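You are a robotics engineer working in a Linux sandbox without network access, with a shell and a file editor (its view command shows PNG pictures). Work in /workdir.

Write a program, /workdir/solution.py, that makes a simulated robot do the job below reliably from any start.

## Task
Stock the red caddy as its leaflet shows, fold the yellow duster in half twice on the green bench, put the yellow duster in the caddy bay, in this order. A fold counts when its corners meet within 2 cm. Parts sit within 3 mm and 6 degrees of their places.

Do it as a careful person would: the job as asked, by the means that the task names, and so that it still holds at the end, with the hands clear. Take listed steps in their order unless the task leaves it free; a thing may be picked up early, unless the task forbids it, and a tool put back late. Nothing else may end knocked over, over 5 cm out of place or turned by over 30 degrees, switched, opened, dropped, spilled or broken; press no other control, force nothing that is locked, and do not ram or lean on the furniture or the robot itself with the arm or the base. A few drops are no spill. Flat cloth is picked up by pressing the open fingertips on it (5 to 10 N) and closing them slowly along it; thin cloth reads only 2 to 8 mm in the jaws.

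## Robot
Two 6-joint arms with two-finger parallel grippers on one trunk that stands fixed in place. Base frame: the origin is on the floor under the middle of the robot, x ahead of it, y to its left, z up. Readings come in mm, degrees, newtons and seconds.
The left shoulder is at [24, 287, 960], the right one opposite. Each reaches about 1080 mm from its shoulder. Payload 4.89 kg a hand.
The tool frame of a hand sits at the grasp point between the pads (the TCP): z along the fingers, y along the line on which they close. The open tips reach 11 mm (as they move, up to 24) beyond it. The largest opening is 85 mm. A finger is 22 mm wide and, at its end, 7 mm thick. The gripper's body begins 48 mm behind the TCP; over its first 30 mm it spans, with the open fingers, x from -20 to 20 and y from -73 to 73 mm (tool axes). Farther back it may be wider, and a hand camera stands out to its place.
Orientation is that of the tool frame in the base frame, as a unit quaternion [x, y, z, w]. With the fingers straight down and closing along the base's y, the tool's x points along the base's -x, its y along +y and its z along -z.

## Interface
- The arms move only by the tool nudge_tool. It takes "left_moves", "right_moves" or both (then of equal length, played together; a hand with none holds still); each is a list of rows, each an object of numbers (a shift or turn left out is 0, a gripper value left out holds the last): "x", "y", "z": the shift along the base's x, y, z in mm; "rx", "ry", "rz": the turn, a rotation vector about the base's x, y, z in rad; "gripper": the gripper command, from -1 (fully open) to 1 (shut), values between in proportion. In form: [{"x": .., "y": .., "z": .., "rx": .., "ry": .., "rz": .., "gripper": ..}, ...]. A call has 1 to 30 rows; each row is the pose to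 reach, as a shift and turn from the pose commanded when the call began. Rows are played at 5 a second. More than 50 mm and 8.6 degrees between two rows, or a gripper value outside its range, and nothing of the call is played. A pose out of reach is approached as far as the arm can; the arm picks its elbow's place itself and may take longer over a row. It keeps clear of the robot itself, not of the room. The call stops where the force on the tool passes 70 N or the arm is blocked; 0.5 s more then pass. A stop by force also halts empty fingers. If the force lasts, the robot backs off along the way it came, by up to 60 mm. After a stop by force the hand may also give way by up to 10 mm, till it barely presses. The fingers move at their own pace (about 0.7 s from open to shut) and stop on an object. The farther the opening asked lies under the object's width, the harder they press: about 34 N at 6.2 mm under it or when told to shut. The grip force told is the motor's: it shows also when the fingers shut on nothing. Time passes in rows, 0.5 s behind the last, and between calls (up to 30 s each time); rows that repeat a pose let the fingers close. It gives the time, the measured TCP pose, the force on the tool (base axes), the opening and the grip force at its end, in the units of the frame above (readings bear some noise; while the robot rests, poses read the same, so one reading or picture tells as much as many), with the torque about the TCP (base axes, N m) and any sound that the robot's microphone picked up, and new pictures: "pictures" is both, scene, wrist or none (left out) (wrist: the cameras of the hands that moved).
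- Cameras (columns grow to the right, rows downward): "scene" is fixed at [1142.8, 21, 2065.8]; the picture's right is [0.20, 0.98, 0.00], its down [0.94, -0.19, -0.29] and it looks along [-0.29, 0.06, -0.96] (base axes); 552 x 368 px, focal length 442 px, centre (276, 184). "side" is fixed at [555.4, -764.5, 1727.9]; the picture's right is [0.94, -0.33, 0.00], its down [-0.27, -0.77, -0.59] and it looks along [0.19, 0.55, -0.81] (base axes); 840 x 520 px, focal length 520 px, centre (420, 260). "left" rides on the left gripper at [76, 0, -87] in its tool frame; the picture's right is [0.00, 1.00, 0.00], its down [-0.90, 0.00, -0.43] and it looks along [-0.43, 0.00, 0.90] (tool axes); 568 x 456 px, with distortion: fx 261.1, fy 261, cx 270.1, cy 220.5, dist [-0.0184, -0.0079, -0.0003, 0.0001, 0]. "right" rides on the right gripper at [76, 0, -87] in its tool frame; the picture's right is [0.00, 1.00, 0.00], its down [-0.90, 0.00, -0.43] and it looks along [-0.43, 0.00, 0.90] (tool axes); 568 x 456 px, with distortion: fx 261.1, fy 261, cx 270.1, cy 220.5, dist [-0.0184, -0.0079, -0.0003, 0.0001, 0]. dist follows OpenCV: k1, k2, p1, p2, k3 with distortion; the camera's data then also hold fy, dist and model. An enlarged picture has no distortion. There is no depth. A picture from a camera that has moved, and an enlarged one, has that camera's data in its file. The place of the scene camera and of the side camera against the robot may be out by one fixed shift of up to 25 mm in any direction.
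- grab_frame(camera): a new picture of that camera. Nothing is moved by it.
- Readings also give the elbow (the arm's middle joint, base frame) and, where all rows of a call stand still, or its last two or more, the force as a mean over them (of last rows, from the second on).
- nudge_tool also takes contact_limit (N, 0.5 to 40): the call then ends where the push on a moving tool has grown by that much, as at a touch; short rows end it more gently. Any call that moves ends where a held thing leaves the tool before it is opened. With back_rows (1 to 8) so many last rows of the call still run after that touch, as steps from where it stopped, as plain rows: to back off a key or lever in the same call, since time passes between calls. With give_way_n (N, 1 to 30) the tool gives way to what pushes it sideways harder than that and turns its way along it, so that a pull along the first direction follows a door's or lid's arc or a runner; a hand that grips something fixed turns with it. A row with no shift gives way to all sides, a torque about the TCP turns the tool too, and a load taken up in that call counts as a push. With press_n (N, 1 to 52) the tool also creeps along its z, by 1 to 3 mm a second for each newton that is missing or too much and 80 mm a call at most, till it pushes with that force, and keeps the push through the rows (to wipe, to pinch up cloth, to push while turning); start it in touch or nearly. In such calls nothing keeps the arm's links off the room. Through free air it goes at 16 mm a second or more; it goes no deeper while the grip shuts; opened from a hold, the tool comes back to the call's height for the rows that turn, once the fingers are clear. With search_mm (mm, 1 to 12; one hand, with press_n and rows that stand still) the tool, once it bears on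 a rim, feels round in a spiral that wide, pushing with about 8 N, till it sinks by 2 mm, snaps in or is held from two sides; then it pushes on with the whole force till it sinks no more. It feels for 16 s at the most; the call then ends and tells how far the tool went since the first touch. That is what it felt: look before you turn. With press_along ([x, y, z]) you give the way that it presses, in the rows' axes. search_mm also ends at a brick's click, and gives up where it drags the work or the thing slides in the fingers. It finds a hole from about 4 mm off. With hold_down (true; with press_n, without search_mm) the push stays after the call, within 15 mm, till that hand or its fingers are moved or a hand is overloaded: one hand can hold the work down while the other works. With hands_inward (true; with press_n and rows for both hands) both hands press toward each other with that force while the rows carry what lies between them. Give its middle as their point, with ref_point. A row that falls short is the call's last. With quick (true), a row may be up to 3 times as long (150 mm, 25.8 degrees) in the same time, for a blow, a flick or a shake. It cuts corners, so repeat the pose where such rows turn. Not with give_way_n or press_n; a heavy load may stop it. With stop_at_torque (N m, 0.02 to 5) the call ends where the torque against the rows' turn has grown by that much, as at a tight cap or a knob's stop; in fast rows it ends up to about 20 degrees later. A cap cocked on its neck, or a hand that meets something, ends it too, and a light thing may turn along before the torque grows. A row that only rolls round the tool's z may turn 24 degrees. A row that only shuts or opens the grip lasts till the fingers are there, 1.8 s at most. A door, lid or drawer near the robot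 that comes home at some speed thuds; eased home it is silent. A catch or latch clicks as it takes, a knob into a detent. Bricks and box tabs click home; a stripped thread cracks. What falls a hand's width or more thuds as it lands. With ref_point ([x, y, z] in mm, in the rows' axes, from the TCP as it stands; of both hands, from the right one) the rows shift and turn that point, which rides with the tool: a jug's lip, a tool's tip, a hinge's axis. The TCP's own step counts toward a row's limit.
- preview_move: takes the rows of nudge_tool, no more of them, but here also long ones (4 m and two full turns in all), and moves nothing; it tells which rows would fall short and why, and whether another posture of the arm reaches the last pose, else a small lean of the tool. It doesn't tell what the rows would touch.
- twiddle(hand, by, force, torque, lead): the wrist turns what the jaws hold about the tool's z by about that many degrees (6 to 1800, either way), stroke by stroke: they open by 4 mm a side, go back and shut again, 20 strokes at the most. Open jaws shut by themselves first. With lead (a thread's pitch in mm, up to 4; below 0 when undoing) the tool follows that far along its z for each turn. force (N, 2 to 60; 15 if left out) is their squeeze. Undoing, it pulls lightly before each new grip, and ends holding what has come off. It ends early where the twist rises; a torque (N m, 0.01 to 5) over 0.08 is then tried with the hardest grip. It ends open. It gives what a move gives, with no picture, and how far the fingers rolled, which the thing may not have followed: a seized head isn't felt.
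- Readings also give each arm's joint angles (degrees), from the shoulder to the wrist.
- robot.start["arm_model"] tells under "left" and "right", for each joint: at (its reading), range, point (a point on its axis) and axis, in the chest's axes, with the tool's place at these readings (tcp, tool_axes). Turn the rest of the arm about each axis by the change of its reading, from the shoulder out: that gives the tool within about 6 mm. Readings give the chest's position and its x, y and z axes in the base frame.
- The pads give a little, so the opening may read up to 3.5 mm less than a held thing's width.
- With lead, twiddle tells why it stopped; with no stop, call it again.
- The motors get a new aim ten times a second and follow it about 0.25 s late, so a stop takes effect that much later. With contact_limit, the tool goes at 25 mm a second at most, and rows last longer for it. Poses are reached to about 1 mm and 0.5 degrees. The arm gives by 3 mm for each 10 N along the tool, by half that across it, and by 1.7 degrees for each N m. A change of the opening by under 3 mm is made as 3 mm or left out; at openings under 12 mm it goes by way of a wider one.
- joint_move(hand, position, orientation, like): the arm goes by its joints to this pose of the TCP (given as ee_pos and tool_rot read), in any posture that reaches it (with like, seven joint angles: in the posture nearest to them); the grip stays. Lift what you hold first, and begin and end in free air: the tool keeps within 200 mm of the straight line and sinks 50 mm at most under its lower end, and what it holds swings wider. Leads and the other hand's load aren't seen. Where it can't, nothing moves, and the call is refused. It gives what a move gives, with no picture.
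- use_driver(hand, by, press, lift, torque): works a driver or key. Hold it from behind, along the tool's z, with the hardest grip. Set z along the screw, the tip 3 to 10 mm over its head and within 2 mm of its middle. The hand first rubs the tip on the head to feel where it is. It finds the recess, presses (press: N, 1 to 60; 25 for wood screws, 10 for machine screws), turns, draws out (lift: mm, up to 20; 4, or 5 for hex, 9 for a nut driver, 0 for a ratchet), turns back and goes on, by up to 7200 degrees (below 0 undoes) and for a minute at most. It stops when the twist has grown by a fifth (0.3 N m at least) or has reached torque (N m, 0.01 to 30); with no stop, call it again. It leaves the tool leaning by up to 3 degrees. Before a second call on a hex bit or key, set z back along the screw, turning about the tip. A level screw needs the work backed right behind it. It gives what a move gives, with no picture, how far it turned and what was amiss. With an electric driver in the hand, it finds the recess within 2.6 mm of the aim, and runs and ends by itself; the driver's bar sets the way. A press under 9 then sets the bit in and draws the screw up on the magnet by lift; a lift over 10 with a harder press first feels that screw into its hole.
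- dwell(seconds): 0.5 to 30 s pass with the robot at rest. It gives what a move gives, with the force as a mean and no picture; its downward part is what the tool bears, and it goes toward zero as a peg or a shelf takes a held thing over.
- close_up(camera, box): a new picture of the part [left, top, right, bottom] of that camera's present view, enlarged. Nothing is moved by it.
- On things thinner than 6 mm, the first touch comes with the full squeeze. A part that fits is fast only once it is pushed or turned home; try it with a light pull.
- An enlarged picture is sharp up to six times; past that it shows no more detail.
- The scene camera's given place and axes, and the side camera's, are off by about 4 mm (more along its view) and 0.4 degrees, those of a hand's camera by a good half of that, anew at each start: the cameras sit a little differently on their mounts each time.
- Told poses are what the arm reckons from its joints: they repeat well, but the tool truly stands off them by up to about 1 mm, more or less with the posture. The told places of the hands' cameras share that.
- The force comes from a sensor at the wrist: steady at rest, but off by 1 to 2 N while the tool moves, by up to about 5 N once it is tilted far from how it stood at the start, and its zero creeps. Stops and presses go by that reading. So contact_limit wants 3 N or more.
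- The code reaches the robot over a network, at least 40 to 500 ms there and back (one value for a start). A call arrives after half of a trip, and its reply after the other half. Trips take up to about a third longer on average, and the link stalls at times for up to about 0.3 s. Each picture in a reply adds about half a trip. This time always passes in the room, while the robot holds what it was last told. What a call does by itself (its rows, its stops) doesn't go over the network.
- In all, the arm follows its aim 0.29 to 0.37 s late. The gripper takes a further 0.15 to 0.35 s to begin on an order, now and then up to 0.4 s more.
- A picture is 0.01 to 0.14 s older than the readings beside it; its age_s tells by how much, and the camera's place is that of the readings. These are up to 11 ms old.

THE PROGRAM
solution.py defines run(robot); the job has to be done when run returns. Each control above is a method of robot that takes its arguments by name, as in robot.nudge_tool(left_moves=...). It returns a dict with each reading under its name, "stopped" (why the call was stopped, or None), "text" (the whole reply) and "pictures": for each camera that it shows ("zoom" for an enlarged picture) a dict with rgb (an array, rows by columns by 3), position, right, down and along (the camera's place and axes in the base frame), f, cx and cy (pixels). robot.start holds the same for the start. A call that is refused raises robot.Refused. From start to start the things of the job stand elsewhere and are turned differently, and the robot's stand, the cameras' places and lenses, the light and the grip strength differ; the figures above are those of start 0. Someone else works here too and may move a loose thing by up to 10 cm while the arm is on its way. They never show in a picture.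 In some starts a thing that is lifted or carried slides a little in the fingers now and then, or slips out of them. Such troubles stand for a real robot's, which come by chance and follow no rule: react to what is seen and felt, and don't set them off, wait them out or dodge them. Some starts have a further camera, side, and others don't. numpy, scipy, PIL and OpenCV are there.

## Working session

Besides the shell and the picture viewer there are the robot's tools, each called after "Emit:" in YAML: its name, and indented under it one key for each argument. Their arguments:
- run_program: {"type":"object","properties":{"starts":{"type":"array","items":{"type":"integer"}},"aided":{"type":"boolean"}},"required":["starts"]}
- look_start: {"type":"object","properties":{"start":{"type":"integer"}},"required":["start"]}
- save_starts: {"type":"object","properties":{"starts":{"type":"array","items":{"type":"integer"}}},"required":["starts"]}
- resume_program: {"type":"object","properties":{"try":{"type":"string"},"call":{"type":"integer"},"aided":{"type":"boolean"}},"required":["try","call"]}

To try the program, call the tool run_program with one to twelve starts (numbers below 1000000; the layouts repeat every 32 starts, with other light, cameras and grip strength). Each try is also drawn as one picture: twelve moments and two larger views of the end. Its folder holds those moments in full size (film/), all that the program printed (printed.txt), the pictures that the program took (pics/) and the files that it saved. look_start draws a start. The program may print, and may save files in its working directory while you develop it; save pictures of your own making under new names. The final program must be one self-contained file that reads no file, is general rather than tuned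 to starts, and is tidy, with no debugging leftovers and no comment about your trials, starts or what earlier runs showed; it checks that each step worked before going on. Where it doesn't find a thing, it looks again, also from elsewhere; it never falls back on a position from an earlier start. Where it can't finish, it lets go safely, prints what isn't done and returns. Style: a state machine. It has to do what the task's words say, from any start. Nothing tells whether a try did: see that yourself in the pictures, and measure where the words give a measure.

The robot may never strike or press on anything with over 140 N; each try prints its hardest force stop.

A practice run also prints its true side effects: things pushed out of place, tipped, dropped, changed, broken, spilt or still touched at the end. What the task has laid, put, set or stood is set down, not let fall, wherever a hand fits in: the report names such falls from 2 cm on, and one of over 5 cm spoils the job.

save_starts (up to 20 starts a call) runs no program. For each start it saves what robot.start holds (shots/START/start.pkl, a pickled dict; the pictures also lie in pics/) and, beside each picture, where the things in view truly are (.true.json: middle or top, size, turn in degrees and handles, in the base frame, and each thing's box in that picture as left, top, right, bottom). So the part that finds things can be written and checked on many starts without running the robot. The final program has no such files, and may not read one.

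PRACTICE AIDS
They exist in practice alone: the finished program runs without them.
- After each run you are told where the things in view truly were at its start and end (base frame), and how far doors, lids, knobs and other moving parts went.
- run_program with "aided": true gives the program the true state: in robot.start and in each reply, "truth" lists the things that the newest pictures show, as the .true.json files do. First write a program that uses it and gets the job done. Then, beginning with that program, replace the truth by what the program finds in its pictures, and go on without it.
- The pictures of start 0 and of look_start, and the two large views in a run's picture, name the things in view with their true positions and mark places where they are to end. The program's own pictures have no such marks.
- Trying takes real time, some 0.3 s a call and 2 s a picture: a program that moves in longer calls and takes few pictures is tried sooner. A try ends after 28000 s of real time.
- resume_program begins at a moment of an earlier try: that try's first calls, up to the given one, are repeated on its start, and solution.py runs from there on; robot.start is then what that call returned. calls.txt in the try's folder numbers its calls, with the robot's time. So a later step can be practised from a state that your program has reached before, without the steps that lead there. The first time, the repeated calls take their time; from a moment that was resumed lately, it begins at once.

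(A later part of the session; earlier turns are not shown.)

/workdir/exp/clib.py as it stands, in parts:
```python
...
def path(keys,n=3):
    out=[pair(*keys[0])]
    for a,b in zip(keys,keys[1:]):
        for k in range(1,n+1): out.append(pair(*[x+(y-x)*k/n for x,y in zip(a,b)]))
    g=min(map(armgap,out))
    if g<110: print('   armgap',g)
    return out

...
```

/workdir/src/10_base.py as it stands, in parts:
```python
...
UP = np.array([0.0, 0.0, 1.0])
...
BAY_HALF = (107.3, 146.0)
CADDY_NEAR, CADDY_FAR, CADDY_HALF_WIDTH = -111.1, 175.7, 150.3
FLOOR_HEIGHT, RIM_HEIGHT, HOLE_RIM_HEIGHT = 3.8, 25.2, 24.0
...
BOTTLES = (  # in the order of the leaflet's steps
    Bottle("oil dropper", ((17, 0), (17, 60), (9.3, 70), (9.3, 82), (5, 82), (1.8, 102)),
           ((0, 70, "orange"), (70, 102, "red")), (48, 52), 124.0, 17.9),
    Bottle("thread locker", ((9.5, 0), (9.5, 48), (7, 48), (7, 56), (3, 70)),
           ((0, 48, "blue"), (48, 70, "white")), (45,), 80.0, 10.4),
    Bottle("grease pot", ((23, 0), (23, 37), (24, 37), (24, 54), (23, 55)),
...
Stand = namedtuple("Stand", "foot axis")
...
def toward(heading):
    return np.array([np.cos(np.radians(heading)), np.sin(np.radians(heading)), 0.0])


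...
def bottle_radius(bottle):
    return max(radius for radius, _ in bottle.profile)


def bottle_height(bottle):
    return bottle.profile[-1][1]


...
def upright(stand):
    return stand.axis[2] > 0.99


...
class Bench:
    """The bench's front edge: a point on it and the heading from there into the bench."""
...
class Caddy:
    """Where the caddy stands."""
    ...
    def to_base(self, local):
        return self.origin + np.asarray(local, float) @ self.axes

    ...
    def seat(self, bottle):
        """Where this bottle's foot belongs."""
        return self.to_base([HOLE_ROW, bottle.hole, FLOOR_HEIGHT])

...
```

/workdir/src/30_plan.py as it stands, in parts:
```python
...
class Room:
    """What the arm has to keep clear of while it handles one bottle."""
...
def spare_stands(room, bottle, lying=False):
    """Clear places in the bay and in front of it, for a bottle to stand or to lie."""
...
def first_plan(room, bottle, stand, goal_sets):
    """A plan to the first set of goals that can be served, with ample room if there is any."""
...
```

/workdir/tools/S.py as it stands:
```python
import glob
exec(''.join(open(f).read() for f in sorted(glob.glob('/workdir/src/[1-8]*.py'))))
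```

```bash
cd /workdir && sed -n 75,200p src/40_view.py; cat mk
```

```text
    def project(self, points):
        x, y, z = np.moveaxis((points - self.eye) @ self.axes, -1, 0)
        z = np.maximum(z, 0.5 * np.hypot(x, y) + 1e-6)
        x, y = x / z, y / z
        k1, k2, p1, p2, k3 = self.lens
        square = x * x + y * y
        gain = 1 + square * (k1 + square * (k2 + square * k3))
        bent = (x * gain + 2 * p1 * x * y + p2 * (square + 2 * x * x),
                y * gain + 2 * p2 * x * y + p1 * (square + 2 * y * y))
        return np.stack(bent, axis=-1) * self.focal + self.centre

    def shows(self, points):
        return sample(self.free, self.project(points))

    def colour(self, name, points):
        """How much these points look like the colour; zero where they are not in view."""
        pixels = self.project(points)
        return sample(self.likeness[name], pixels) * sample(self.free, pixels)

    def edges(self, points, tangents, reach, gauge):
        """The pixels where `gauge` changes most across the given lines, the normals and the change."""
        pixels = self.project(points)
        normals = unit((self.project(points + tangents) - pixels)[:, ::-1] * [1, -1])
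        offsets = np.arange(-reach - 1.0, reach + 1.01, 0.25)
        line = pixels[:, None] + offsets[:, None] * normals[:, None]
        values = sample(gauge, line)
        change = np.abs(values[:, 8:] - values[:, :-8])
        peak = change.max(axis=1)
        weights = (change - 0.8 * peak[:, None]).clip(min=0)
        weights *= np.abs(offsets[4:-4] - offsets[4:-4][change.argmax(axis=1), None]) < 1.6
        found = weights @ offsets[4:-4] / (weights.sum(axis=1) + 1e-9)
        clear = (sample(self.free, line).min(axis=1) > 0.9) & (np.abs(found) < reach - 0.6)
        return pixels + found[:, None] * normals, normals, peak * clear


def mean_colour(views, name, points):
    """How much the points look like the colour, in the views that show them."""
    return (sum(view.colour(name, points) for view in views)
            / np.maximum(sum(view.shows(points) for view in views), 1.0))


# ---------------------------------------------------------------- finding the caddy and the bench

WORK_AREA = ((520.0, 1120.0), (-700.0, 700.0))


def search_caddy(views, step=12.0):
    """The caddy's rough place, from the colours of its bay, its rack and the bench around it."""
    (x0, x1), (y0, y1) = WORK_AREA
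    places = grid(np.arange(x0, x1, step), np.arange(y0, y1, step), [BENCH_Z])
    marks = (("red", 1.0, grid(np.linspace(-98, 98, 5), np.linspace(-138, 138, 6), [14])),
             ("grey", 0.5, grid([113, 169], np.linspace(-140, 140, 6), [RIM_HEIGHT])),
             ("red", -0.7, np.vstack([grid([-128, 192], np.linspace(-140, 140, 5), [14]),
                                      grid(np.linspace(-100, 100, 5), [-168, 168], [14])])))
    for headings in (np.arange(-40.0, 41.0, 10.0), np.arange(-44.0, 45.0, 2.0)):
        scores = np.array([sum(weight * mean_colour(views, name, places[:, None] + local @ Caddy(0, 0, h).axes).mean(axis=1)
                               for name, weight, local in marks) for h in headings])
        row, column = np.unravel_index(scores.argmax(), scores.shape)
        best = places[column]
        places = best + grid(*[np.arange(-18.0, 19.0, 3.0)] * 2, [0.0])
    return Caddy(best[0], best[1], headings[row]) if scores.max() > 0.75 else None


def caddy_edges(view, caddy, reach):
    """Points on the caddy's outline and on its holes' rims, and what the view shows across them."""
    u, v, _ = caddy.to_local(view.eye)
    crosswise, lengthwise = np.arange(-140.0, 141.0, 7.0), np.arange(CADDY_NEAR + 8, CADDY_FAR - 6, 7.0)
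    ends = np.vstack([grid([CADDY_FAR], crosswise, [RIM_HEIGHT * (u < CADDY_FAR)]),
                      grid([CADDY_NEAR], crosswise, [RIM_HEIGHT * (u > CADDY_NEAR)]),
                      grid([BAY_HALF[0]], crosswise, [RIM_HEIGHT if u > BAY_HALF[0] else FLOOR_HEIGHT])])
    sides = np.vstack([grid(lengthwise, [sign * CADDY_HALF_WIDTH], [RIM_HEIGHT * (sign * v < CADDY_HALF_WIDTH)])
                       for sign in (-1, 1)])
    ring = np.array([toward(angle) for angle in range(0, 360, 15)])
    rims = np.vstack([[HOLE_ROW, bottle.hole, HOLE_RIM_HEIGHT] + bottle.hole_radius * ring for bottle in BOTTLES])
    lines = ((ends, toward(90), view.greenness), (sides, toward(0), view.greenness),
             (rims, np.tile(left_of(ring), (len(BOTTLES), 1)), view.rgb[..., 1]))
    found = [(local, *view.edges(caddy.to_base(local), tangents @ caddy.axes, reach, gauge))
             for local, tangents, gauge in lines]
    return [np.concatenate(part) for part in zip(*found)]


def fit_caddy(views, caddy, mount, caddy_slack, mount_slack):
    """The caddy and the camera's mount that fit the edges best, and the share of them that agree."""
    values = start = np.concatenate([caddy.place, mount])
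    slack = np.concatenate([caddy_slack * np.array([1.0, 1.0, 0.3]), mount_slack * np.repeat([1.0, 0.1], 3)])

    def misses(trial):
        gaps = []
        for view, (local, pixels, normals) in zip(views, matches):
            view.remount(trial[3:])
            gaps.append(((view.project(Caddy(*trial[:3]).to_base(local)) - pixels) * normals).sum(axis=1))
        return np.concatenate(gaps)

    def costs(trial, scale):
        gaps = misses(trial) / scale
        return np.concatenate([0.5 * np.sign(gaps) * np.sqrt(np.log1p(gaps ** 2)), (trial - start) / slack])

    for reach in (8.0, 4.0, 2.5, 2.5):
        caddy, matches, shown = Caddy(*values[:3]), [], 0
        for view in views:
            view.remount(values[3:])
            local, pixels, normals, change = caddy_edges(view, caddy, reach)
            matches.append([part[change > 6] for part in (local, pixels, normals)])
            shown += view.shows(caddy.to_base(local)).sum()
        values = least_squares(costs, values, x_scale=slack, args=(reach / 8,)).x
    return Caddy(*values[:3]), values[3:], (np.abs(misses(values)) < 1.0).sum() / max(shown, 60)


def find_bench(views, caddy):
    """The bench's front edge: where, coming from the robot, the green begins."""
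    xs, ys = np.arange(WORK_AREA[0][0] - 60, caddy.origin[0], 1.0), caddy.origin[1] + np.arange(-250, 600, 10.0)
    points = grid(xs, ys, [BENCH_Z]).reshape(len(ys), len(xs), 3)
    green = ndimage.uniform_filter1d(mean_colour(views, "bench", points), 9)
    shown = ndimage.minimum_filter1d(sum(view.shows(points) for view in views), 31) > 0.9
    rise = (green[:, 10:] - green[:, :-10]) * shown[:, 5:-5]
    rows = (rise.max(axis=1) > 0.5) & (green[np.arange(len(ys)), (rise.argmax(axis=1) - 12).clip(0)] < 0.3)
    if rows.sum() < 20:
        return None
    slope, offset = siegelslopes(xs[5:-5][rise.argmax(axis=1)][rows], ys[rows])
    return Bench((offset, 0.0), -np.degrees(np.arctan(slope)))
#!/bin/bash
cd /workdir; cat src/[1-8]*.py "$@" > solution.py
```

```bash
cd /workdir && cat > tools/tw.py <<'E'
import sys; sys.path.insert(0,'/workdir/tools')
from S import *
from multiprocessing import Pool
import time
cad=Caddy(823,-190,0); bench=Bench((597,0),0)
def job(a):
    bi,wall,gap,sense=a; b=BOTTLES[bi]; r=bottle_radius(b); h=bottle_height(b)/2
    c,ax={'near':([-BAY_HALF[0]+r+gap,-20,FLOOR_HEIGHT+r],90),'rack':([BAY_HALF[0]-r-gap,-20,FLOOR_HEIGHT+r],90),'right':([0,-BAY_HALF[1]+r+gap,FLOOR_HEIGHT+r],0),'out':([CADDY_NEAR-r-gap,-20,r],90)}[wall]
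    axis=toward(ax+180*sense); st=Stand(cad.to_base(c)-h*axis,axis)
    room=Room(cad,bench,{o:Stand(cad.seat(o),UP) for o in BOTTLES[:bi]})
    p=first_plan(room,b,st,[spare_stands(room,b),spare_stands(room,b,True)])
    return '-' if p is None else p.side[0]+('' if upright(p.goal) else '~')
with Pool(2) as p:
  for bi in range(6):
    o=[]
    for wall in ('near','rack','right','out'):
        R=p.map(job,[(bi,wall,gap,s) for gap in (0,5,10,15) for s in (0,1)]); o.append(wall+' '+' '.join(a+b for a,b in zip(R[::2],R[1::2])))
    print(BOTTLES[bi].name[:6],' | '.join(o),flush=True)
E
time timeout 560 python3 tools/tw.py
```

```text
oil dr near rr r~r~ r~r~ rr | rack rr rr~ r~r~ rr | right rr -r~ -r~ -r | out rr r~r~ r~r~ rr
thread near rr r~r~ -- -- | rack -- -- -- -- | right -r -- -- -- | out rr r~r~ -- r~r~
grease near rr rr rr rr | rack rr rr rr rr | right rr rr r~r r~r | out rr rr rr rr
sealan near rr -- -- r~r~ | rack -- -- -- r~r~ | right r~r -- -- -r~ | out rr r~r~ -- --
leak t near rr rr rr rr | rack rr rr rr rr | right rr rr r~r r~r | out rr rr rr rr
graphi near rr -- -- rr | rack -- -- -- rr | right rr -- -- -r | out rr rr -- r~r~
real	2m14.650s
user	4m20.787s
sys	0m0.121s
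```

```bash
cd /workdir && wc -l src/*.py && cat mk && cat src/10_base.py src/20_arm.py
```

```text
  184 src/10_base.py
  241 src/20_arm.py
  160 src/30_plan.py
  194 src/40_view.py
  178 src/45_bottles.py
   92 src/50_cloth.py
   54 src/60_place.py
   24 src/65_states.py
  279 src/70_stock.py
  256 src/75_fold.py
   60 src/80_job.py
 1722 total
#!/bin/bash
cd /workdir; cat src/[1-8]*.py "$@" > solution.py
"""Stock the red caddy, fold the yellow duster in half twice and lay it in the caddy's bay.

Lengths are in mm, angles in degrees, places in the robot's base frame.
"""
from collections import Counter, namedtuple
from enum import Enum, auto

import cv2
import numpy as np
from scipy import ndimage
from scipy.optimize import least_squares
from scipy.spatial import KDTree
from scipy.spatial.transform import Rotation
from scipy.stats import siegelslopes

SIDES = ("left", "right")
UP = np.array([0.0, 0.0, 1.0])
BENCH_Z = 740.0

# The caddy in its own axes: from the bay's middle on the bench, toward the rack, leftward, up.
BAY_HALF = (107.3, 146.0)
CADDY_NEAR, CADDY_FAR, CADDY_HALF_WIDTH = -111.1, 175.7, 150.3
FLOOR_HEIGHT, RIM_HEIGHT, HOLE_RIM_HEIGHT = 3.8, 25.2, 24.0
HOLE_ROW = 141.2

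# profile: (radius, height) from the foot up; bands: (from, to, colour) along the height;
# grips: heights at which the pads may take it; hole: its place along the rack and its radius.
Bottle = namedtuple("Bottle", "name profile bands grips hole hole_radius")
BOTTLES = (  # in the order of the leaflet's steps
    Bottle("oil dropper", ((17, 0), (17, 60), (9.3, 70), (9.3, 82), (5, 82), (1.8, 102)),
           ((0, 70, "orange"), (70, 102, "red")), (48, 52), 124.0, 17.9),
    Bottle("thread locker", ((9.5, 0), (9.5, 48), (7, 48), (7, 56), (3, 70)),
           ((0, 48, "blue"), (48, 70, "white")), (45,), 80.0, 10.4),
    Bottle("grease pot", ((23, 0), (23, 37), (24, 37), (24, 54), (23, 55)),
           ((0, 55, "green"),), (46,), 30.0, 23.9),
    Bottle("sealant stick", ((12, 0), (12, 74), (11, 75)),
           ((0, 75, "yellow"),), (58, 64), -22.0, 12.9),
    Bottle("leak tester", ((20, 0), (20, 66), (13, 76), (13, 94)),
           ((0, 76, "white"), (76, 94, "blue")), (52, 57), -72.0, 20.9),
    Bottle("graphite puffer", ((14.5, 0), (14.5, 74.5), (13, 76)),
           ((0, 76, "black"),), (58, 65), -125.0, 15.4),
)

# Where shape and colour do not tell a bottle's top from its foot, a band on its label does:
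# the heights that it runs between, and whether it is lighter (1) or darker (-1) than the rest.
LABEL_BANDS = {"grease pot": (12, 23, 1), "sealant stick": (40, 49, -1), "graphite puffer": (46, 56, 1)}

Pose = namedtuple("Pose", "pos rot")
Stand = namedtuple("Stand", "foot axis")


class Setback(Exception):
    """A step did not work; the state machine decides how to go on."""


# ---------------------------------------------------------------- geometry

def unit(v):
    v = np.asarray(v, float)
    return v / np.linalg.norm(v, axis=-1, keepdims=True)


def span(a, b):
    """The distance between two points as seen from above."""
    return float(np.hypot(a[0] - b[0], a[1] - b[1]))


def level(v):
    return unit([v[0], v[1], 0.0])


def toward(heading):
    return np.array([np.cos(np.radians(heading)), np.sin(np.radians(heading)), 0.0])


def heading_of(v):
    return float(np.degrees(np.arctan2(v[1], v[0])))


def left_of(v):
    return np.cross(UP, v)


def above(point, height):
    """The point at this height over the bench."""
    return np.array([point[0], point[1], BENCH_Z + height])


def turn(axis, angle):
    return Rotation.from_rotvec(unit(axis) * np.radians(angle)).as_matrix()


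def rotation_between(a, b):
    return Rotation.from_matrix(b @ a.T).as_rotvec()


def blend(a, b, share):
    rot = Rotation.from_rotvec(share * rotation_between(a.rot, b.rot)).as_matrix() @ a.rot
    return Pose(a.pos + share * (b.pos - a.pos), rot)


def shifted(pose, by):
    return Pose(pose.pos + by, pose.rot)


def tool_axes(ahead, tilt, up=UP):
    """Fingers pointing against `up`, leaned toward `ahead`; the camera is on the side ahead."""
    sin, cos = np.sin(np.radians(tilt)), np.cos(np.radians(tilt))
    x, z = ahead * cos + up * sin, ahead * sin - up * cos
    return np.column_stack([x, np.cross(z, x), z])


def across(axis):
    """Two unit vectors square to the axis and to each other."""
    first = unit(np.cross(axis, [0.0, 1.0, 0.0] if abs(axis[2]) > 0.7 else UP))
    return first, np.cross(axis, first)


def bottle_radius(bottle):
    return max(radius for radius, _ in bottle.profile)


def bottle_height(bottle):
    return bottle.profile[-1][1]


def radius_at(bottle, height):
    radii, heights = np.transpose(bottle.profile)
    return np.interp(height, heights, radii, left=-1.0, right=-1.0)


def upright(stand):
    return stand.axis[2] > 0.99


def middle_of(bottle, stand):
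    return stand.foot + bottle_height(bottle) / 2 * stand.axis


class Bench:
    """The bench's front edge: a point on it and the heading from there into the bench."""

    def __init__(self, point, heading):
        self.point, self.heading = above(point, 0.0), heading
        self.inward, self.left = toward(heading), toward(heading + 90)

    def depth(self, points):
        return (points - self.point) @ self.inward

    def at_depth(self, point, depth):
        """The place level with this point that lies so far in from the edge."""
        return above(point + (depth - self.depth(point)) * self.inward, 0.0)


class Caddy:
    """Where the caddy stands."""

    def __init__(self, x, y, heading):
        self.place = np.array([x, y, heading], float)
        self.origin = above((x, y), 0.0)
        self.ahead = toward(heading)
        self.axes = np.array([self.ahead, left_of(self.ahead), UP])

    def to_base(self, local):
        return self.origin + np.asarray(local, float) @ self.axes

    def to_local(self, points):
        return (np.asarray(points, float) - self.origin) @ self.axes.T

    def seat(self, bottle):
        """Where this bottle's foot belongs."""
        return self.to_base([HOLE_ROW, bottle.hole, FLOOR_HEIGHT])

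    def covers(self, points, margin=0.0):
        u, v, _ = np.moveaxis(self.to_local(points), -1, 0)
        return ((u > CADDY_NEAR - margin) & (u < CADDY_FAR + margin)
                & (np.abs(v) < CADDY_HALF_WIDTH + margin))

    def ground(self, points):
        """The height of what a thing would rest on at these places."""
        on_rack = self.to_local(points)[..., 0] > BAY_HALF[0]
        return BENCH_Z + self.covers(points) * np.where(on_rack, RIM_HEIGHT, FLOOR_HEIGHT)


# ---------------------------------------------------------------- the arms' shape and reach

SHOULDER = {"left": np.array([60.0, 420.0, 960.0]), "right": np.array([60.0, -420.0, 960.0])}
WRIST_OFFSET = {"left": -134.0, "right": 134.0}
UPPER_ARM, FOREARM, WRIST_LINK, TOOL_LENGTH = 425.0, 392.0, 100.0, 242.0
LONGEST_STRETCH, WIDEST_ROLL, WIDEST_OPENING = 811.0, 170.0, 85.0
CAMERA_ON_TOOL = np.array([76.0, 0.0, -87.0])
CAMERA_SIGHT = np.array([-0.267, 0.0, 0.964])  # the middle of what the fingers leave in view

Posture = namedtuple("Posture", "stretch roll sway links")


def tip_reach(opening):
    """How far the fingertips stand beyond the TCP."""
    return 24.0 - 13.0 * (max(opening - 5.0, 0.0) / 80.0) ** 2.4


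def wrist_axes(side, pos, fingers):
    """The wrist's middle, the arm's outward and sideways axes, and the wrist link's axis."""
    wrist = pos - TOOL_LENGTH * fingers
    out = wrist - SHOULDER[side]
    skew = np.arcsin(np.clip(WRIST_OFFSET[side] / np.hypot(out[0], out[1]), -1.0, 1.0))
    radial = toward(heading_of(out) - np.degrees(skew))
    sideways = left_of(radial)
    return wrist, radial, sideways, unit(np.cross(fingers, sideways))


def posture(side, pose):
    """How far the arm is stretched, its last joint rolled and its tool swayed, and its links."""
    fingers = pose.rot[:, 2]
    wrist, radial, sideways, link = wrist_axes(side, pose.pos, fingers)
    knee = wrist - WRIST_LINK * link
    out, rise = (knee - SHOULDER[side]) @ radial, knee[2] - SHOULDER[side][2]
    stretch = np.hypot(out, rise)
    bend = (UPPER_ARM ** 2 + stretch ** 2 - FOREARM ** 2) / (2 * UPPER_ARM * stretch)
    slope = np.arctan2(rise, out) + np.arccos(np.clip(bend, -1.0, 1.0))
    elbow = SHOULDER[side] + UPPER_ARM * (radial * np.cos(slope) + UP * np.sin(slope))
    offset = WRIST_OFFSET[side] * sideways
    links = ((elbow, knee - offset), (knee - 1.25 * offset, knee),
             (knee - 25 * link, wrist), (wrist - 25 * fingers, wrist + 95 * fingers))
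    roll = np.degrees(np.arctan2(link @ pose.rot[:, 1], -link @ pose.rot[:, 0]))
    return Posture(stretch, roll, np.degrees(np.arcsin(fingers @ sideways)), links)


def reachable(side, pose):
    arm = posture(side, pose)
    return 250 < arm.stretch < LONGEST_STRETCH and abs(arm.roll) < WIDEST_ROLL and abs(arm.sway) < 60


def drawn_in(side, pose):
    """The pose, drawn toward the shoulder as far as the arm's length asks."""
    for _ in range(40):
        if posture(side, pose).stretch < LONGEST_STRETCH:
            break
        pose = shifted(pose, 4 * level(SHOULDER[side] - pose.pos))
    return pose


def rolled(side, pos, fingers, roll):
    """The pose with these fingers and this angle of the last joint."""
    x = turn(fingers, roll) @ -wrist_axes(side, pos, fingers)[3]
    return Pose(pos, np.column_stack([x, np.cross(fingers, x), fingers]))


def hand_boxes(opening):
    """The gripper as boxes in tool axes: their lower and their upper corners."""
    gap, tip = opening / 2, tip_reach(opening)
    finger = [(11, gap, gap + 7, tip - 38, tip),
              (11, gap + 7, gap + 12.5, tip - 38, tip - 6),
              (18, gap - 2, gap + 18, tip - 50, tip - 37),
              (18, gap - 2, gap + 33, tip - 62, tip - 43),
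              (20, 10, (gap + 33 + 62 + 0.16 * opening) / 2, tip - 80, tip - 60),
              (20, 10, 62 + 0.16 * opening, -96, tip - 78)]
    boxes = [((-x, y0, z0), (x, y1, z1)) for x, y0, y1, z0, z1 in finger]
    boxes += [((-x, -y1, z0), (x, -y0, z1)) for x, y0, y1, z0, z1 in finger]
    boxes += [((-20, -32, -104), (20, 32, -48)), ((-38, -38, -160), (38, 38, -103)),
              ((-56, -18, -122), (-28, 18, -84)), ((37, -18, -128), (100, 18, -84))]
    return np.array(boxes, float).transpose(1, 0, 2)


def box_corners(boxes):
    picks = np.array([[i, j, k] for i in (0, 1) for j in (0, 1) for k in (0, 1)], bool)
    return np.where(picks, boxes[1][:, None], boxes[0][:, None])


def hand_gap(pose, opening, points):
    """The least distance from the gripper to the points."""
    local = (points - pose.pos) @ pose.rot
    local = local[np.linalg.norm(local - [20, 0, -65], axis=1) < 150]
    if not len(local):
        return 50.0
    low, high = hand_boxes(opening)
    outside = np.maximum(low - local[:, None], local[:, None] - high).clip(min=0)
    return float(np.sqrt((outside ** 2).sum(axis=2).min()))


def lowest_point(pose, opening):
    return float(pose.pos[2] + (box_corners(hand_boxes(opening)) @ pose.rot[2]).min())


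def link_gap(side, pose, points, radius=48.0):
    """The least distance from the forearm and the wrist to the points."""
    gap = np.inf
    for a, b in posture(side, pose).links:
        share = np.clip((points - a) @ (b - a) / ((b - a) @ (b - a)), 0, 1)
        gap = min(gap, np.linalg.norm(points - a - share[:, None] * (b - a), axis=1).min())
    return float(gap - radius)


def bottle_points(bottle, stand, step=5.0, around=20):
    """Points all over a bottle's skin."""
    top = bottle_height(bottle)
    heights = np.linspace(0, top, int(top / step) + 1)
    radii = np.append(radius_at(bottle, heights), [bottle.profile[-1][0] / 2, 0.0])
    heights = np.append(heights, [top, top])
    angles = np.linspace(0, 2 * np.pi, around, endpoint=False)
    first, second = across(stand.axis)
    ring = np.outer(np.cos(angles), first) + np.outer(np.sin(angles), second)
    return (stand.foot + heights[:, None, None] * stand.axis + radii[:, None, None] * ring).reshape(-1, 3)


def grid(us, vs, heights):
    return np.stack(np.meshgrid(us, vs, heights), axis=-1).reshape(-1, 3)


def caddy_points(caddy):
    """Points on the caddy's walls and rack, and on a slope behind it for the leaflet."""
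    lengthwise = np.arange(CADDY_NEAR, CADDY_FAR, 6.0)
    crosswise = np.linspace(-CADDY_HALF_WIDTH, CADDY_HALF_WIDTH, 51)
    wall = [RIM_HEIGHT / 2, RIM_HEIGHT]
    leaflet = grid([CADDY_FAR + 15], np.arange(-330, 331, 20.0), np.arange(0, 270, 20.0))
    leaflet[:, 0] += 0.55 * leaflet[:, 2]
    return caddy.to_base(np.vstack([
        grid(lengthwise, [-CADDY_HALF_WIDTH, -BAY_HALF[1], BAY_HALF[1], CADDY_HALF_WIDTH], wall),
        grid([CADDY_NEAR, -BAY_HALF[0], BAY_HALF[0]], crosswise, wall),
        grid(np.linspace(BAY_HALF[0], CADDY_FAR, 10), crosswise, [RIM_HEIGHT]), leaflet]))


# ---------------------------------------------------------------- moving

class Rig:
    """The robot's controls, in absolute poses."""

    def __init__(self, robot):
        self.robot = robot
        self.reading = robot.start

    def pose(self, side):
        return Pose(np.array(self.reading[side + "_ee_pos"], float),
                    Rotation.from_quat(self.reading[side + "_tool_rot"]).as_matrix())

    def opening(self, side):
        return self.reading[side + "_grip_width"]

    def squeezes(self, side):
        return self.reading[side + "_grip_force"] > 8

    def picture(self, camera):
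        reply = self.robot.grab_frame(camera=camera)
        self.reading = {**self.reading, **reply}
        return reply["pictures"][camera]

    def play(self, steps, **options):
        """Play rows of (pose, opening) for each side; gives the reason of a stop, or None."""
        base = {side: self.pose(side) for side in steps}
        for first in range(0, len(next(iter(steps.values()))), 30):
            moves = {}
            for side, rows in steps.items():
                part = rows[first:first + 30]
                moves[side + "_moves"] = [self.row(base[side], *row) for row in part]
                base[side] = part[-1][0]
            self.reading = self.robot.nudge_tool(**moves, **options)
            if self.reading["stopped"]:
                return self.reading["stopped"]
        return None

    @staticmethod
    def row(base, pose, opening):
        change = np.concatenate([pose.pos - base.pos, rotation_between(base.rot, pose.rot)])
        row = dict(zip(("x", "y", "z", "rx", "ry", "rz"), (round(float(c), 5) for c in change)))
        if opening is not None:
            row["gripper"] = float(np.clip(1 - 2 * opening / WIDEST_OPENING, -1, 1))
        return row

    def move(self, paths, pace=45.0, opening=None, rest=0, **options):
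        """Take the hands together through their lists of poses, `pace` mm a row at most."""
        steps = {side: [] for side in paths}
        here = {side: self.pose(side) for side in paths}
        for goals in zip(*paths.values()):
            goals = dict(zip(paths, goals))
            count = max(1, int(np.ceil(max(
                max(np.linalg.norm(goals[side].pos - here[side].pos) / pace,
                    np.degrees(np.linalg.norm(rotation_between(here[side].rot, goals[side].rot))) / 8.0)
                for side in paths))))
            for side in paths:
                steps[side] += [(blend(here[side], goals[side], (k + 1) / count), opening)
                                for k in range(count)]
            here = goals
        return self.play({side: rows + rows[-1:] * rest for side, rows in steps.items()}, **options)

    def reach(self, paths, **options):
        """A move that has to arrive."""
        stop = self.move(paths, **options)
        if stop:
            raise Setback(stop)
        for side, path in paths.items():
            if np.linalg.norm(self.pose(side).pos - path[-1].pos) > 8:
                raise Setback(f"the {side} hand fell short")

    def settle(self, side, goal, within=0.35):
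        """Take out what is left between the hand and its goal."""
        for _ in range(3):
            if np.linalg.norm(self.pose(side).pos - goal.pos) < within:
                return
            self.reach({side: [goal]}, pace=10.0, rest=1)

    def grip(self, sides, openings, **options):
        """Take the jaws through these openings with the hands at rest."""
        return self.play({side: [(self.pose(side), opening) for opening in openings] for side in sides},
                         **options)

    def travel(self, goals, floor, opening=None):
        """Take empty hands to their goals: up over the floor, across, then down."""
        paths = {}
        legs = 1
        for side, goal in goals.items():
            legs = max(legs, int(abs(posture(side, goal).roll - posture(side, self.pose(side)).roll) / 38) + 1,
                       int(span(goal.pos, self.pose(side).pos) / 220) + 1)
        for side, goal in goals.items():
            start = self.pose(side)
            rolls = posture(side, start).roll, posture(side, goal).roll
            path = []
            for share in np.linspace(0, 1, legs + 1):
                pos = start.pos + share * (goal.pos - start.pos)
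                fingers = unit(start.rot[:, 2] + share * (goal.rot[:, 2] - start.rot[:, 2]))
                pos[2] = max(pos[2], floor + 26)
                path.append(drawn_in(side, rolled(side, pos, fingers, rolls[0] + share * (rolls[1] - rolls[0]))))
            paths[side] = path + [goal]
        self.reach(paths, opening=opening)
```

```bash
cd /workdir && cat src/30_plan.py src/40_view.py
```

```text
# ---------------------------------------------------------------- planning a bottle's way

# A grasp: the fingers' tilt to the bottle's axis, the height on the bottle, how far beyond the
# TCP the axis passes, and how much wider than the bottle the jaws come down on it.
Grasp = namedtuple("Grasp", "tilt height depth slack")
Plan = namedtuple("Plan", "score side grasp pick place goal")
RELEASE_SLACK = 7.0
SLIDE_ALLOWANCE = 20.0  # how far a bottle can slide down in the jaws without leaving them


def grasp_pose(stand, ahead, grasp):
    rot = tool_axes(ahead, grasp.tilt, stand.axis)
    return Pose(stand.foot + grasp.height * stand.axis - grasp.depth * rot[:, 2], rot)


class Room:
    """What the arm has to keep clear of while it handles one bottle."""

    def __init__(self, caddy, bench, others):
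        self.caddy, self.bench = caddy, bench
        self.bottles = np.vstack([np.zeros((1, 3))] + [bottle_points(*other) for other in others.items()])
        self.fixed = caddy_points(caddy)
        self.coarse = np.vstack([self.bottles[::5], self.fixed[::5]])
        self.things = KDTree(np.vstack([self.bottles, self.fixed]))

    def gap(self, side, pose, opening):
        """The room around the arm; close to the bench and the caddy a small gap will do."""
        floor = self.caddy.ground(pose.pos).clip(max=BENCH_Z + FLOOR_HEIGHT)
        gap = 5 * (min(lowest_point(pose, opening), lowest_point(pose, opening - 20)) - floor)
        if gap < 0:
            return gap
        ends = np.vstack(posture(side, pose).links)
        lowest_link = ends[self.bench.depth(ends) > -60, 2].min(initial=np.inf)
        return min(gap, hand_gap(pose, opening, self.bottles), 3 * hand_gap(pose, opening, self.fixed),
                   link_gap(side, pose, self.coarse) / 2, (lowest_link - 48 - BENCH_Z) / 2)


def grasps_for(bottle, stand, slack):
    if upright(stand):
        return [Grasp(tilt, height, 6.0, slack) for tilt in (30, 36, 42, 22, 12) for height in bottle.grips]
    heights = (bottle.grips[0] - 4, 0.4 * bottle_height(bottle))
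    tilts = (30, 44, 58, 66, 76, 90) if stand.axis[2] > -0.5 else (120, 135, 150)
    return [Grasp(tilt, height, depth, slack)
            for tilt in tilts for height in heights for depth in (6.0, 11.0, 16.0, 21.0)]


def holds_at(room, side, stand, grasp, opening, least_gap):
    """The poses for this grasp that the arm reaches with room to spare: (gap, strain, pose)."""
    first, second = across(stand.axis)
    angles = np.radians(np.arange(0, 360, 8 if upright(stand) else 15))
    found = []
    for ahead in np.outer(np.cos(angles), first) + np.outer(np.sin(angles), second):
        pose = grasp_pose(stand, ahead, grasp)
        if pose.rot[2, 2] < -0.35 and reachable(side, pose) and reachable(side, shifted(pose, 70 * UP)):
            arm, gap = posture(side, pose), min(room.gap(side, pose, opening), 12.0)
            strain = max(arm.stretch - 790, 0) / 8 + abs(arm.sway) / 25 + max(abs(arm.roll) - 163, 0) / 4
            if gap > least_gap:
                found.append((gap, strain, pose))
    return found


def joins(side, pick, place):
    """Whether the wrist can turn straight from one pose to the other."""
    path = [shifted(blend(pick, place, share), 70 * UP) for share in np.linspace(0, 1, 9)]
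    rolls = [posture(side, pose).roll for pose in path]
    return all(reachable(side, pose) for pose in path) and np.abs(np.diff(rolls)).max() < 60


def plan_move(room, side, bottle, stand, goals, slack, least_gap):
    """The best way for this hand to take a bottle from its stand to one of the goals, or None."""
    best = None
    width = 2 * bottle_radius(bottle)
    own_skin = bottle_points(bottle, stand)
    for grasp in grasps_for(bottle, stand, slack):
        picks = [pick for pick in holds_at(room, side, stand, grasp, width + slack, least_gap)
                 if hand_gap(pick[2], width + slack, own_skin) > 3]
        for goal in goals if picks else []:
            places = holds_at(room, side, goal, grasp, width + RELEASE_SLACK, least_gap)
            pairs = [(min(pick[0], place[0]) + 0.2 * (pick[0] + place[0]) - pick[1] - place[1]
                      - abs(grasp.tilt - 30) / 8 - grasp.depth / 3, pick[2], place[2])
                     for pick in picks for place in places]
            for score, pick, place in sorted(pairs, key=lambda pair: -pair[0]):
                if best and score <= best.score:
                    break
                if joins(side, pick, place):
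                    best = Plan(score, side, grasp, pick, place, goal)
    return best


def spare_stands(room, bottle, lying=False):
    """Clear places in the bay and in front of it, for a bottle to stand or to lie."""
    caddy, half = room.caddy, bottle_height(bottle) / 2
    spots = caddy.to_base(np.vstack([grid([-40, 30], [-70, 0, 70], [FLOOR_HEIGHT]), grid([-165], [-80, 80], [0])]))
    clear = 45 + half * lying
    spots = [spot for spot in spots
             if np.linalg.norm(room.bottles - spot, axis=1).min() > clear and room.bench.depth(spot) > clear]
    if not lying:
        return [Stand(spot, UP) for spot in spots]
    return [Stand(spot + bottle_radius(bottle) * UP - half * axis, axis)
            for spot in spots for axis in (toward(150), toward(210))]


def first_plan(room, bottle, stand, goal_sets):
    """A plan to the first set of goals that can be served, with ample room if there is any."""
    for goals in goal_sets:
        for slack, least_gap in ((20.0, 4.0), (10.0, 2.0)):
            for side in ("right", "left"):
                plan = plan_move(room, side, bottle, stand, goals, slack, least_gap)
                if plan:
                    return plan
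    return None


def viewpoint(room, side, target, distance, heading, tilt):
    """The reachable pose nearest to this heading and tilt from which the camera looks at the target."""
    choices = sorted((abs(h) + abs(t), h, t) for h in range(-90, 91, 10) for t in range(-10, 46, 5))
    for _, h, t in choices:
        rot = tool_axes(toward(heading + h), tilt + t)
        pose = Pose(target - rot @ (CAMERA_ON_TOOL + distance * CAMERA_SIGHT), rot)
        if (reachable(side, pose) and posture(side, pose).stretch < 800
                and room.gap(side, pose, WIDEST_OPENING) > 15):
            return pose
    raise Setback(f"the {side} hand finds no place to look from")


def low_route(room, side, bottle, held, corners):
    """Poses along the corners, each no higher than hand and bottle need to pass over things."""
    width = 2 * bottle_radius(bottle)
    skin = bottle_points(bottle, held, step=12.0, around=10)
    wanted = min(10.0, room.gap(side, corners[0], width) - 1, room.gap(side, corners[-1], width) - 1)

    def passes(pose):
        points = pose.pos + skin @ pose.rot.T
        points = np.vstack([points, points - SLIDE_ALLOWANCE * UP])
        return (points[:, 2].min() > BENCH_Z + FLOOR_HEIGHT + 3 and room.things.query(points)[0].min() > 11
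                and room.gap(side, pose, width) > wanted)

    route = [corners[0]]
    for a, b in zip(corners, corners[1:]):
        count = int(max(span(a.pos, b.pos) / 18, np.linalg.norm(rotation_between(a.rot, b.rot)) / 0.12)) + 1
        route += [blend(a, b, (k + 1) / count) for k in range(count)]
    lifts = [next((lift for lift in range(0, 160, 5) if passes(shifted(pose, lift * UP))), 160)
             for pose in route]
    lifts = ndimage.maximum_filter1d(lifts, 3, mode="nearest")
    return [shifted(pose, lift * UP) for pose, lift in zip(route, lifts)]


def carry_route(room, side, bottle, held, pick, place):
    """The lowest of a few ways from over the pick to over the place."""
    caddy = room.caddy
    doorstep = shifted(place, -60 * caddy.ahead)
    inner = np.array([BAY_HALF[0] - 60, BAY_HALF[1] - 60, 0.0])
    in_bay = caddy.to_base(caddy.to_local(pick.pos).clip(-inner, inner))
    detour = Pose(np.append(in_bay[:2], pick.pos[2]), pick.rot)
    routes = [low_route(room, side, bottle, held, corners)
              for corners in ([pick, doorstep, place], [pick, detour, doorstep, place], [pick, place])]
    routes = [route for route in routes if all(reachable(side, pose) for pose in route)] or routes[-1:]
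    return min(routes, key=lambda route: sum(pose.pos[2] - pick.pos[2] - 25 for pose in route))


# ---------------------------------------------------------------- pictures

# A colour is a stretch between two points in (red / green, blue / green), as logarithms and
# against the bench's green in the same picture, and the width of that stretch.
COLOURS = {
    "bench": ((-0.04, -0.03), (0.05, 0.03), 0.08),
    "green": ((-0.28, -0.18), (-0.70, -0.50), 0.08),
    "grey": ((0.27, 0.17), (0.35, 0.27), 0.10),
    "yellow": ((0.40, -0.45), (0.50, -1.80), 0.10),
    "orange": ((0.66, -0.30), (0.82, -1.40), 0.10),
    "red": ((1.00, 0.05), (1.90, 0.45), 0.16),
    "blue": ((-0.50, 0.95), (0.00, 0.72), 0.15),
}
BENCH_GREEN = np.log([92.0, 132.0, 84.0])


def sample(image, pixels):
    """The image's values at these pixels; zero outside it."""
    flat = pixels.reshape(-1, 2).astype(np.float32)
    rows = np.pad(flat, ((0, -len(flat) % 1024), (0, 0))).reshape(-1, 1024, 2)
    values = cv2.remap(image, rows, None, cv2.INTER_LINEAR)
    return values.reshape((-1,) + image.shape[2:])[:len(flat)].reshape(pixels.shape[:-1] + image.shape[2:])


class View:
    """A picture with its camera, its colours and the part of it that the hand leaves free."""

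    def __init__(self, picture, hand=None, opening=0.0, mount=np.zeros(6)):
        self.told = Pose(np.array(picture["position"], float),
                         np.column_stack([unit(picture[axis]) for axis in ("right", "down", "along")]))
        self.focal = np.array([picture["f"], picture.get("fy", picture["f"])], float)
        self.centre = np.array([picture["cx"], picture["cy"]], float) - 0.5
        self.lens = tuple(picture.get("dist", (0.0,) * 5))
        self.remount(mount)
        self.rgb = cv2.GaussianBlur(np.asarray(picture["rgb"], np.float32), (0, 0), 0.7) + 4
        self.greenness = self.rgb[..., 1] - self.rgb[..., 0]
        self.likeness = self.sort_colours()
        self.free = np.ones(self.rgb.shape[:2], np.float32)
        self.free[:2] = self.free[-2:] = self.free[:, :2] = self.free[:, -2:] = 0
        if hand is not None:
            self.hide(hand, opening)

    def remount(self, mount):
        """Correct the camera's place by a shift and a turn in its own axes."""
        self.eye = self.told.pos + self.told.rot @ mount[:3]
        self.axes = self.told.rot @ Rotation.from_rotvec(np.radians(mount[3:])).as_matrix()

    def sort_colours(self):
        logs = np.log(self.rgb)
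        red, green, blue = logs.transpose(2, 0, 1)
        bench = (green - red > 0.25) & (green - red < 0.58) & (green - blue > 0.3) & (green > 4.2)
        logs -= np.median(logs[bench], axis=0) if bench.mean() > 0.02 else BENCH_GREEN
        tint = logs[..., [0, 2]] - logs[..., [1]]
        weights = {}
        for name, (a, b, width) in COLOURS.items():
            a, b = np.float32(a), np.float32(b)
            share = np.clip((tint - a) @ (b - a) / ((b - a) @ (b - a)), 0, 1)
            weights[name] = (1 + ((tint - a - share[..., None] * (b - a)) ** 2).sum(axis=2) / width ** 2) ** -2
        total = sum(weights.values()) + 1e-3
        likeness = {name: weight / total for name, weight in weights.items()}
        light = logs.max(axis=2)
        likeness["black"] = np.maximum(likeness["grey"] * np.clip((0.45 - light) / 0.5, 0, 1),
                                       np.clip((-0.55 - light) / 0.35, 0, 1))
        likeness["white"] = likeness["grey"] * np.clip((light + 0.3) / 0.4, 0, 1)
        return likeness

    def hide(self, hand, opening):
        for corners in box_corners(hand_boxes(opening)):
            local = (hand.pos + corners @ hand.rot.T - self.eye) @ self.axes
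            if local[:, 2].min() > 8:
                pixels = self.centre + self.focal * local[:, :2] / local[:, 2:]
                cv2.fillConvexPoly(self.free, cv2.convexHull(np.round(pixels).astype(np.int32)), 0)
        self.free = cv2.erode(self.free, np.ones((5, 5)))

    def project(self, points):
        x, y, z = np.moveaxis((points - self.eye) @ self.axes, -1, 0)
        z = np.maximum(z, 0.5 * np.hypot(x, y) + 1e-6)
        x, y = x / z, y / z
        k1, k2, p1, p2, k3 = self.lens
        square = x * x + y * y
        gain = 1 + square * (k1 + square * (k2 + square * k3))
        bent = (x * gain + 2 * p1 * x * y + p2 * (square + 2 * x * x),
                y * gain + 2 * p2 * x * y + p1 * (square + 2 * y * y))
        return np.stack(bent, axis=-1) * self.focal + self.centre

    def shows(self, points):
        return sample(self.free, self.project(points))

    def colour(self, name, points):
        """How much these points look like the colour; zero where they are not in view."""
        pixels = self.project(points)
        return sample(self.likeness[name], pixels) * sample(self.free, pixels)

    def edges(self, points, tangents, reach, gauge):
        """The pixels where `gauge` changes most across the given lines, the normals and the change."""
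        pixels = self.project(points)
        normals = unit((self.project(points + tangents) - pixels)[:, ::-1] * [1, -1])
        offsets = np.arange(-reach - 1.0, reach + 1.01, 0.25)
        line = pixels[:, None] + offsets[:, None] * normals[:, None]
        values = sample(gauge, line)
        change = np.abs(values[:, 8:] - values[:, :-8])
        peak = change.max(axis=1)
        weights = (change - 0.8 * peak[:, None]).clip(min=0)
        weights *= np.abs(offsets[4:-4] - offsets[4:-4][change.argmax(axis=1), None]) < 1.6
        found = weights @ offsets[4:-4] / (weights.sum(axis=1) + 1e-9)
        clear = (sample(self.free, line).min(axis=1) > 0.9) & (np.abs(found) < reach - 0.6)
        return pixels + found[:, None] * normals, normals, peak * clear


def mean_colour(views, name, points):
    """How much the points look like the colour, in the views that show them."""
    return (sum(view.colour(name, points) for view in views)
            / np.maximum(sum(view.shows(points) for view in views), 1.0))


# ---------------------------------------------------------------- finding the caddy and the bench

WORK_AREA = ((520.0, 1120.0), (-700.0, 700.0))


def search_caddy(views, step=12.0):
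    """The caddy's rough place, from the colours of its bay, its rack and the bench around it."""
    (x0, x1), (y0, y1) = WORK_AREA
    places = grid(np.arange(x0, x1, step), np.arange(y0, y1, step), [BENCH_Z])
    marks = (("red", 1.0, grid(np.linspace(-98, 98, 5), np.linspace(-138, 138, 6), [14])),
             ("grey", 0.5, grid([113, 169], np.linspace(-140, 140, 6), [RIM_HEIGHT])),
             ("red", -0.7, np.vstack([grid([-128, 192], np.linspace(-140, 140, 5), [14]),
                                      grid(np.linspace(-100, 100, 5), [-168, 168], [14])])))
    for headings in (np.arange(-40.0, 41.0, 10.0), np.arange(-44.0, 45.0, 2.0)):
        scores = np.array([sum(weight * mean_colour(views, name, places[:, None] + local @ Caddy(0, 0, h).axes).mean(axis=1)
                               for name, weight, local in marks) for h in headings])
        row, column = np.unravel_index(scores.argmax(), scores.shape)
        best = places[column]
        places = best + grid(*[np.arange(-18.0, 19.0, 3.0)] * 2, [0.0])
    return Caddy(best[0], best[1], headings[row]) if scores.max() > 0.75 else None


def caddy_edges(view, caddy, reach):
    """Points on the caddy's outline and on its holes' rims, and what the view shows across them."""
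    u, v, _ = caddy.to_local(view.eye)
    crosswise, lengthwise = np.arange(-140.0, 141.0, 7.0), np.arange(CADDY_NEAR + 8, CADDY_FAR - 6, 7.0)
    ends = np.vstack([grid([CADDY_FAR], crosswise, [RIM_HEIGHT * (u < CADDY_FAR)]),
                      grid([CADDY_NEAR], crosswise, [RIM_HEIGHT * (u > CADDY_NEAR)]),
                      grid([BAY_HALF[0]], crosswise, [RIM_HEIGHT if u > BAY_HALF[0] else FLOOR_HEIGHT])])
    sides = np.vstack([grid(lengthwise, [sign * CADDY_HALF_WIDTH], [RIM_HEIGHT * (sign * v < CADDY_HALF_WIDTH)])
                       for sign in (-1, 1)])
    ring = np.array([toward(angle) for angle in range(0, 360, 15)])
    rims = np.vstack([[HOLE_ROW, bottle.hole, HOLE_RIM_HEIGHT] + bottle.hole_radius * ring for bottle in BOTTLES])
    lines = ((ends, toward(90), view.greenness), (sides, toward(0), view.greenness),
             (rims, np.tile(left_of(ring), (len(BOTTLES), 1)), view.rgb[..., 1]))
    found = [(local, *view.edges(caddy.to_base(local), tangents @ caddy.axes, reach, gauge))
             for local, tangents, gauge in lines]
    return [np.concatenate(part) for part in zip(*found)]


def fit_caddy(views, caddy, mount, caddy_slack, mount_slack):
    """The caddy and the camera's mount that fit the edges best, and the share of them that agree."""
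    values = start = np.concatenate([caddy.place, mount])
    slack = np.concatenate([caddy_slack * np.array([1.0, 1.0, 0.3]), mount_slack * np.repeat([1.0, 0.1], 3)])

    def misses(trial):
        gaps = []
        for view, (local, pixels, normals) in zip(views, matches):
            view.remount(trial[3:])
            gaps.append(((view.project(Caddy(*trial[:3]).to_base(local)) - pixels) * normals).sum(axis=1))
        return np.concatenate(gaps)

    def costs(trial, scale):
        gaps = misses(trial) / scale
        return np.concatenate([0.5 * np.sign(gaps) * np.sqrt(np.log1p(gaps ** 2)), (trial - start) / slack])

    for reach in (8.0, 4.0, 2.5, 2.5):
        caddy, matches, shown = Caddy(*values[:3]), [], 0
        for view in views:
            view.remount(values[3:])
            local, pixels, normals, change = caddy_edges(view, caddy, reach)
            matches.append([part[change > 6] for part in (local, pixels, normals)])
            shown += view.shows(caddy.to_base(local)).sum()
        values = least_squares(costs, values, x_scale=slack, args=(reach / 8,)).x
    return Caddy(*values[:3]), values[3:], (np.abs(misses(values)) < 1.0).sum() / max(shown, 60)


def find_bench(views, caddy):
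    """The bench's front edge: where, coming from the robot, the green begins."""
    xs, ys = np.arange(WORK_AREA[0][0] - 60, caddy.origin[0], 1.0), caddy.origin[1] + np.arange(-250, 600, 10.0)
    points = grid(xs, ys, [BENCH_Z]).reshape(len(ys), len(xs), 3)
    green = ndimage.uniform_filter1d(mean_colour(views, "bench", points), 9)
    shown = ndimage.minimum_filter1d(sum(view.shows(points) for view in views), 31) > 0.9
    rise = (green[:, 10:] - green[:, :-10]) * shown[:, 5:-5]
    rows = (rise.max(axis=1) > 0.5) & (green[np.arange(len(ys)), (rise.argmax(axis=1) - 12).clip(0)] < 0.3)
    if rows.sum() < 20:
        return None
    slope, offset = siegelslopes(xs[5:-5][rise.argmax(axis=1)][rows], ys[rows])
    return Bench((offset, 0.0), -np.degrees(np.arctan(slope)))
```

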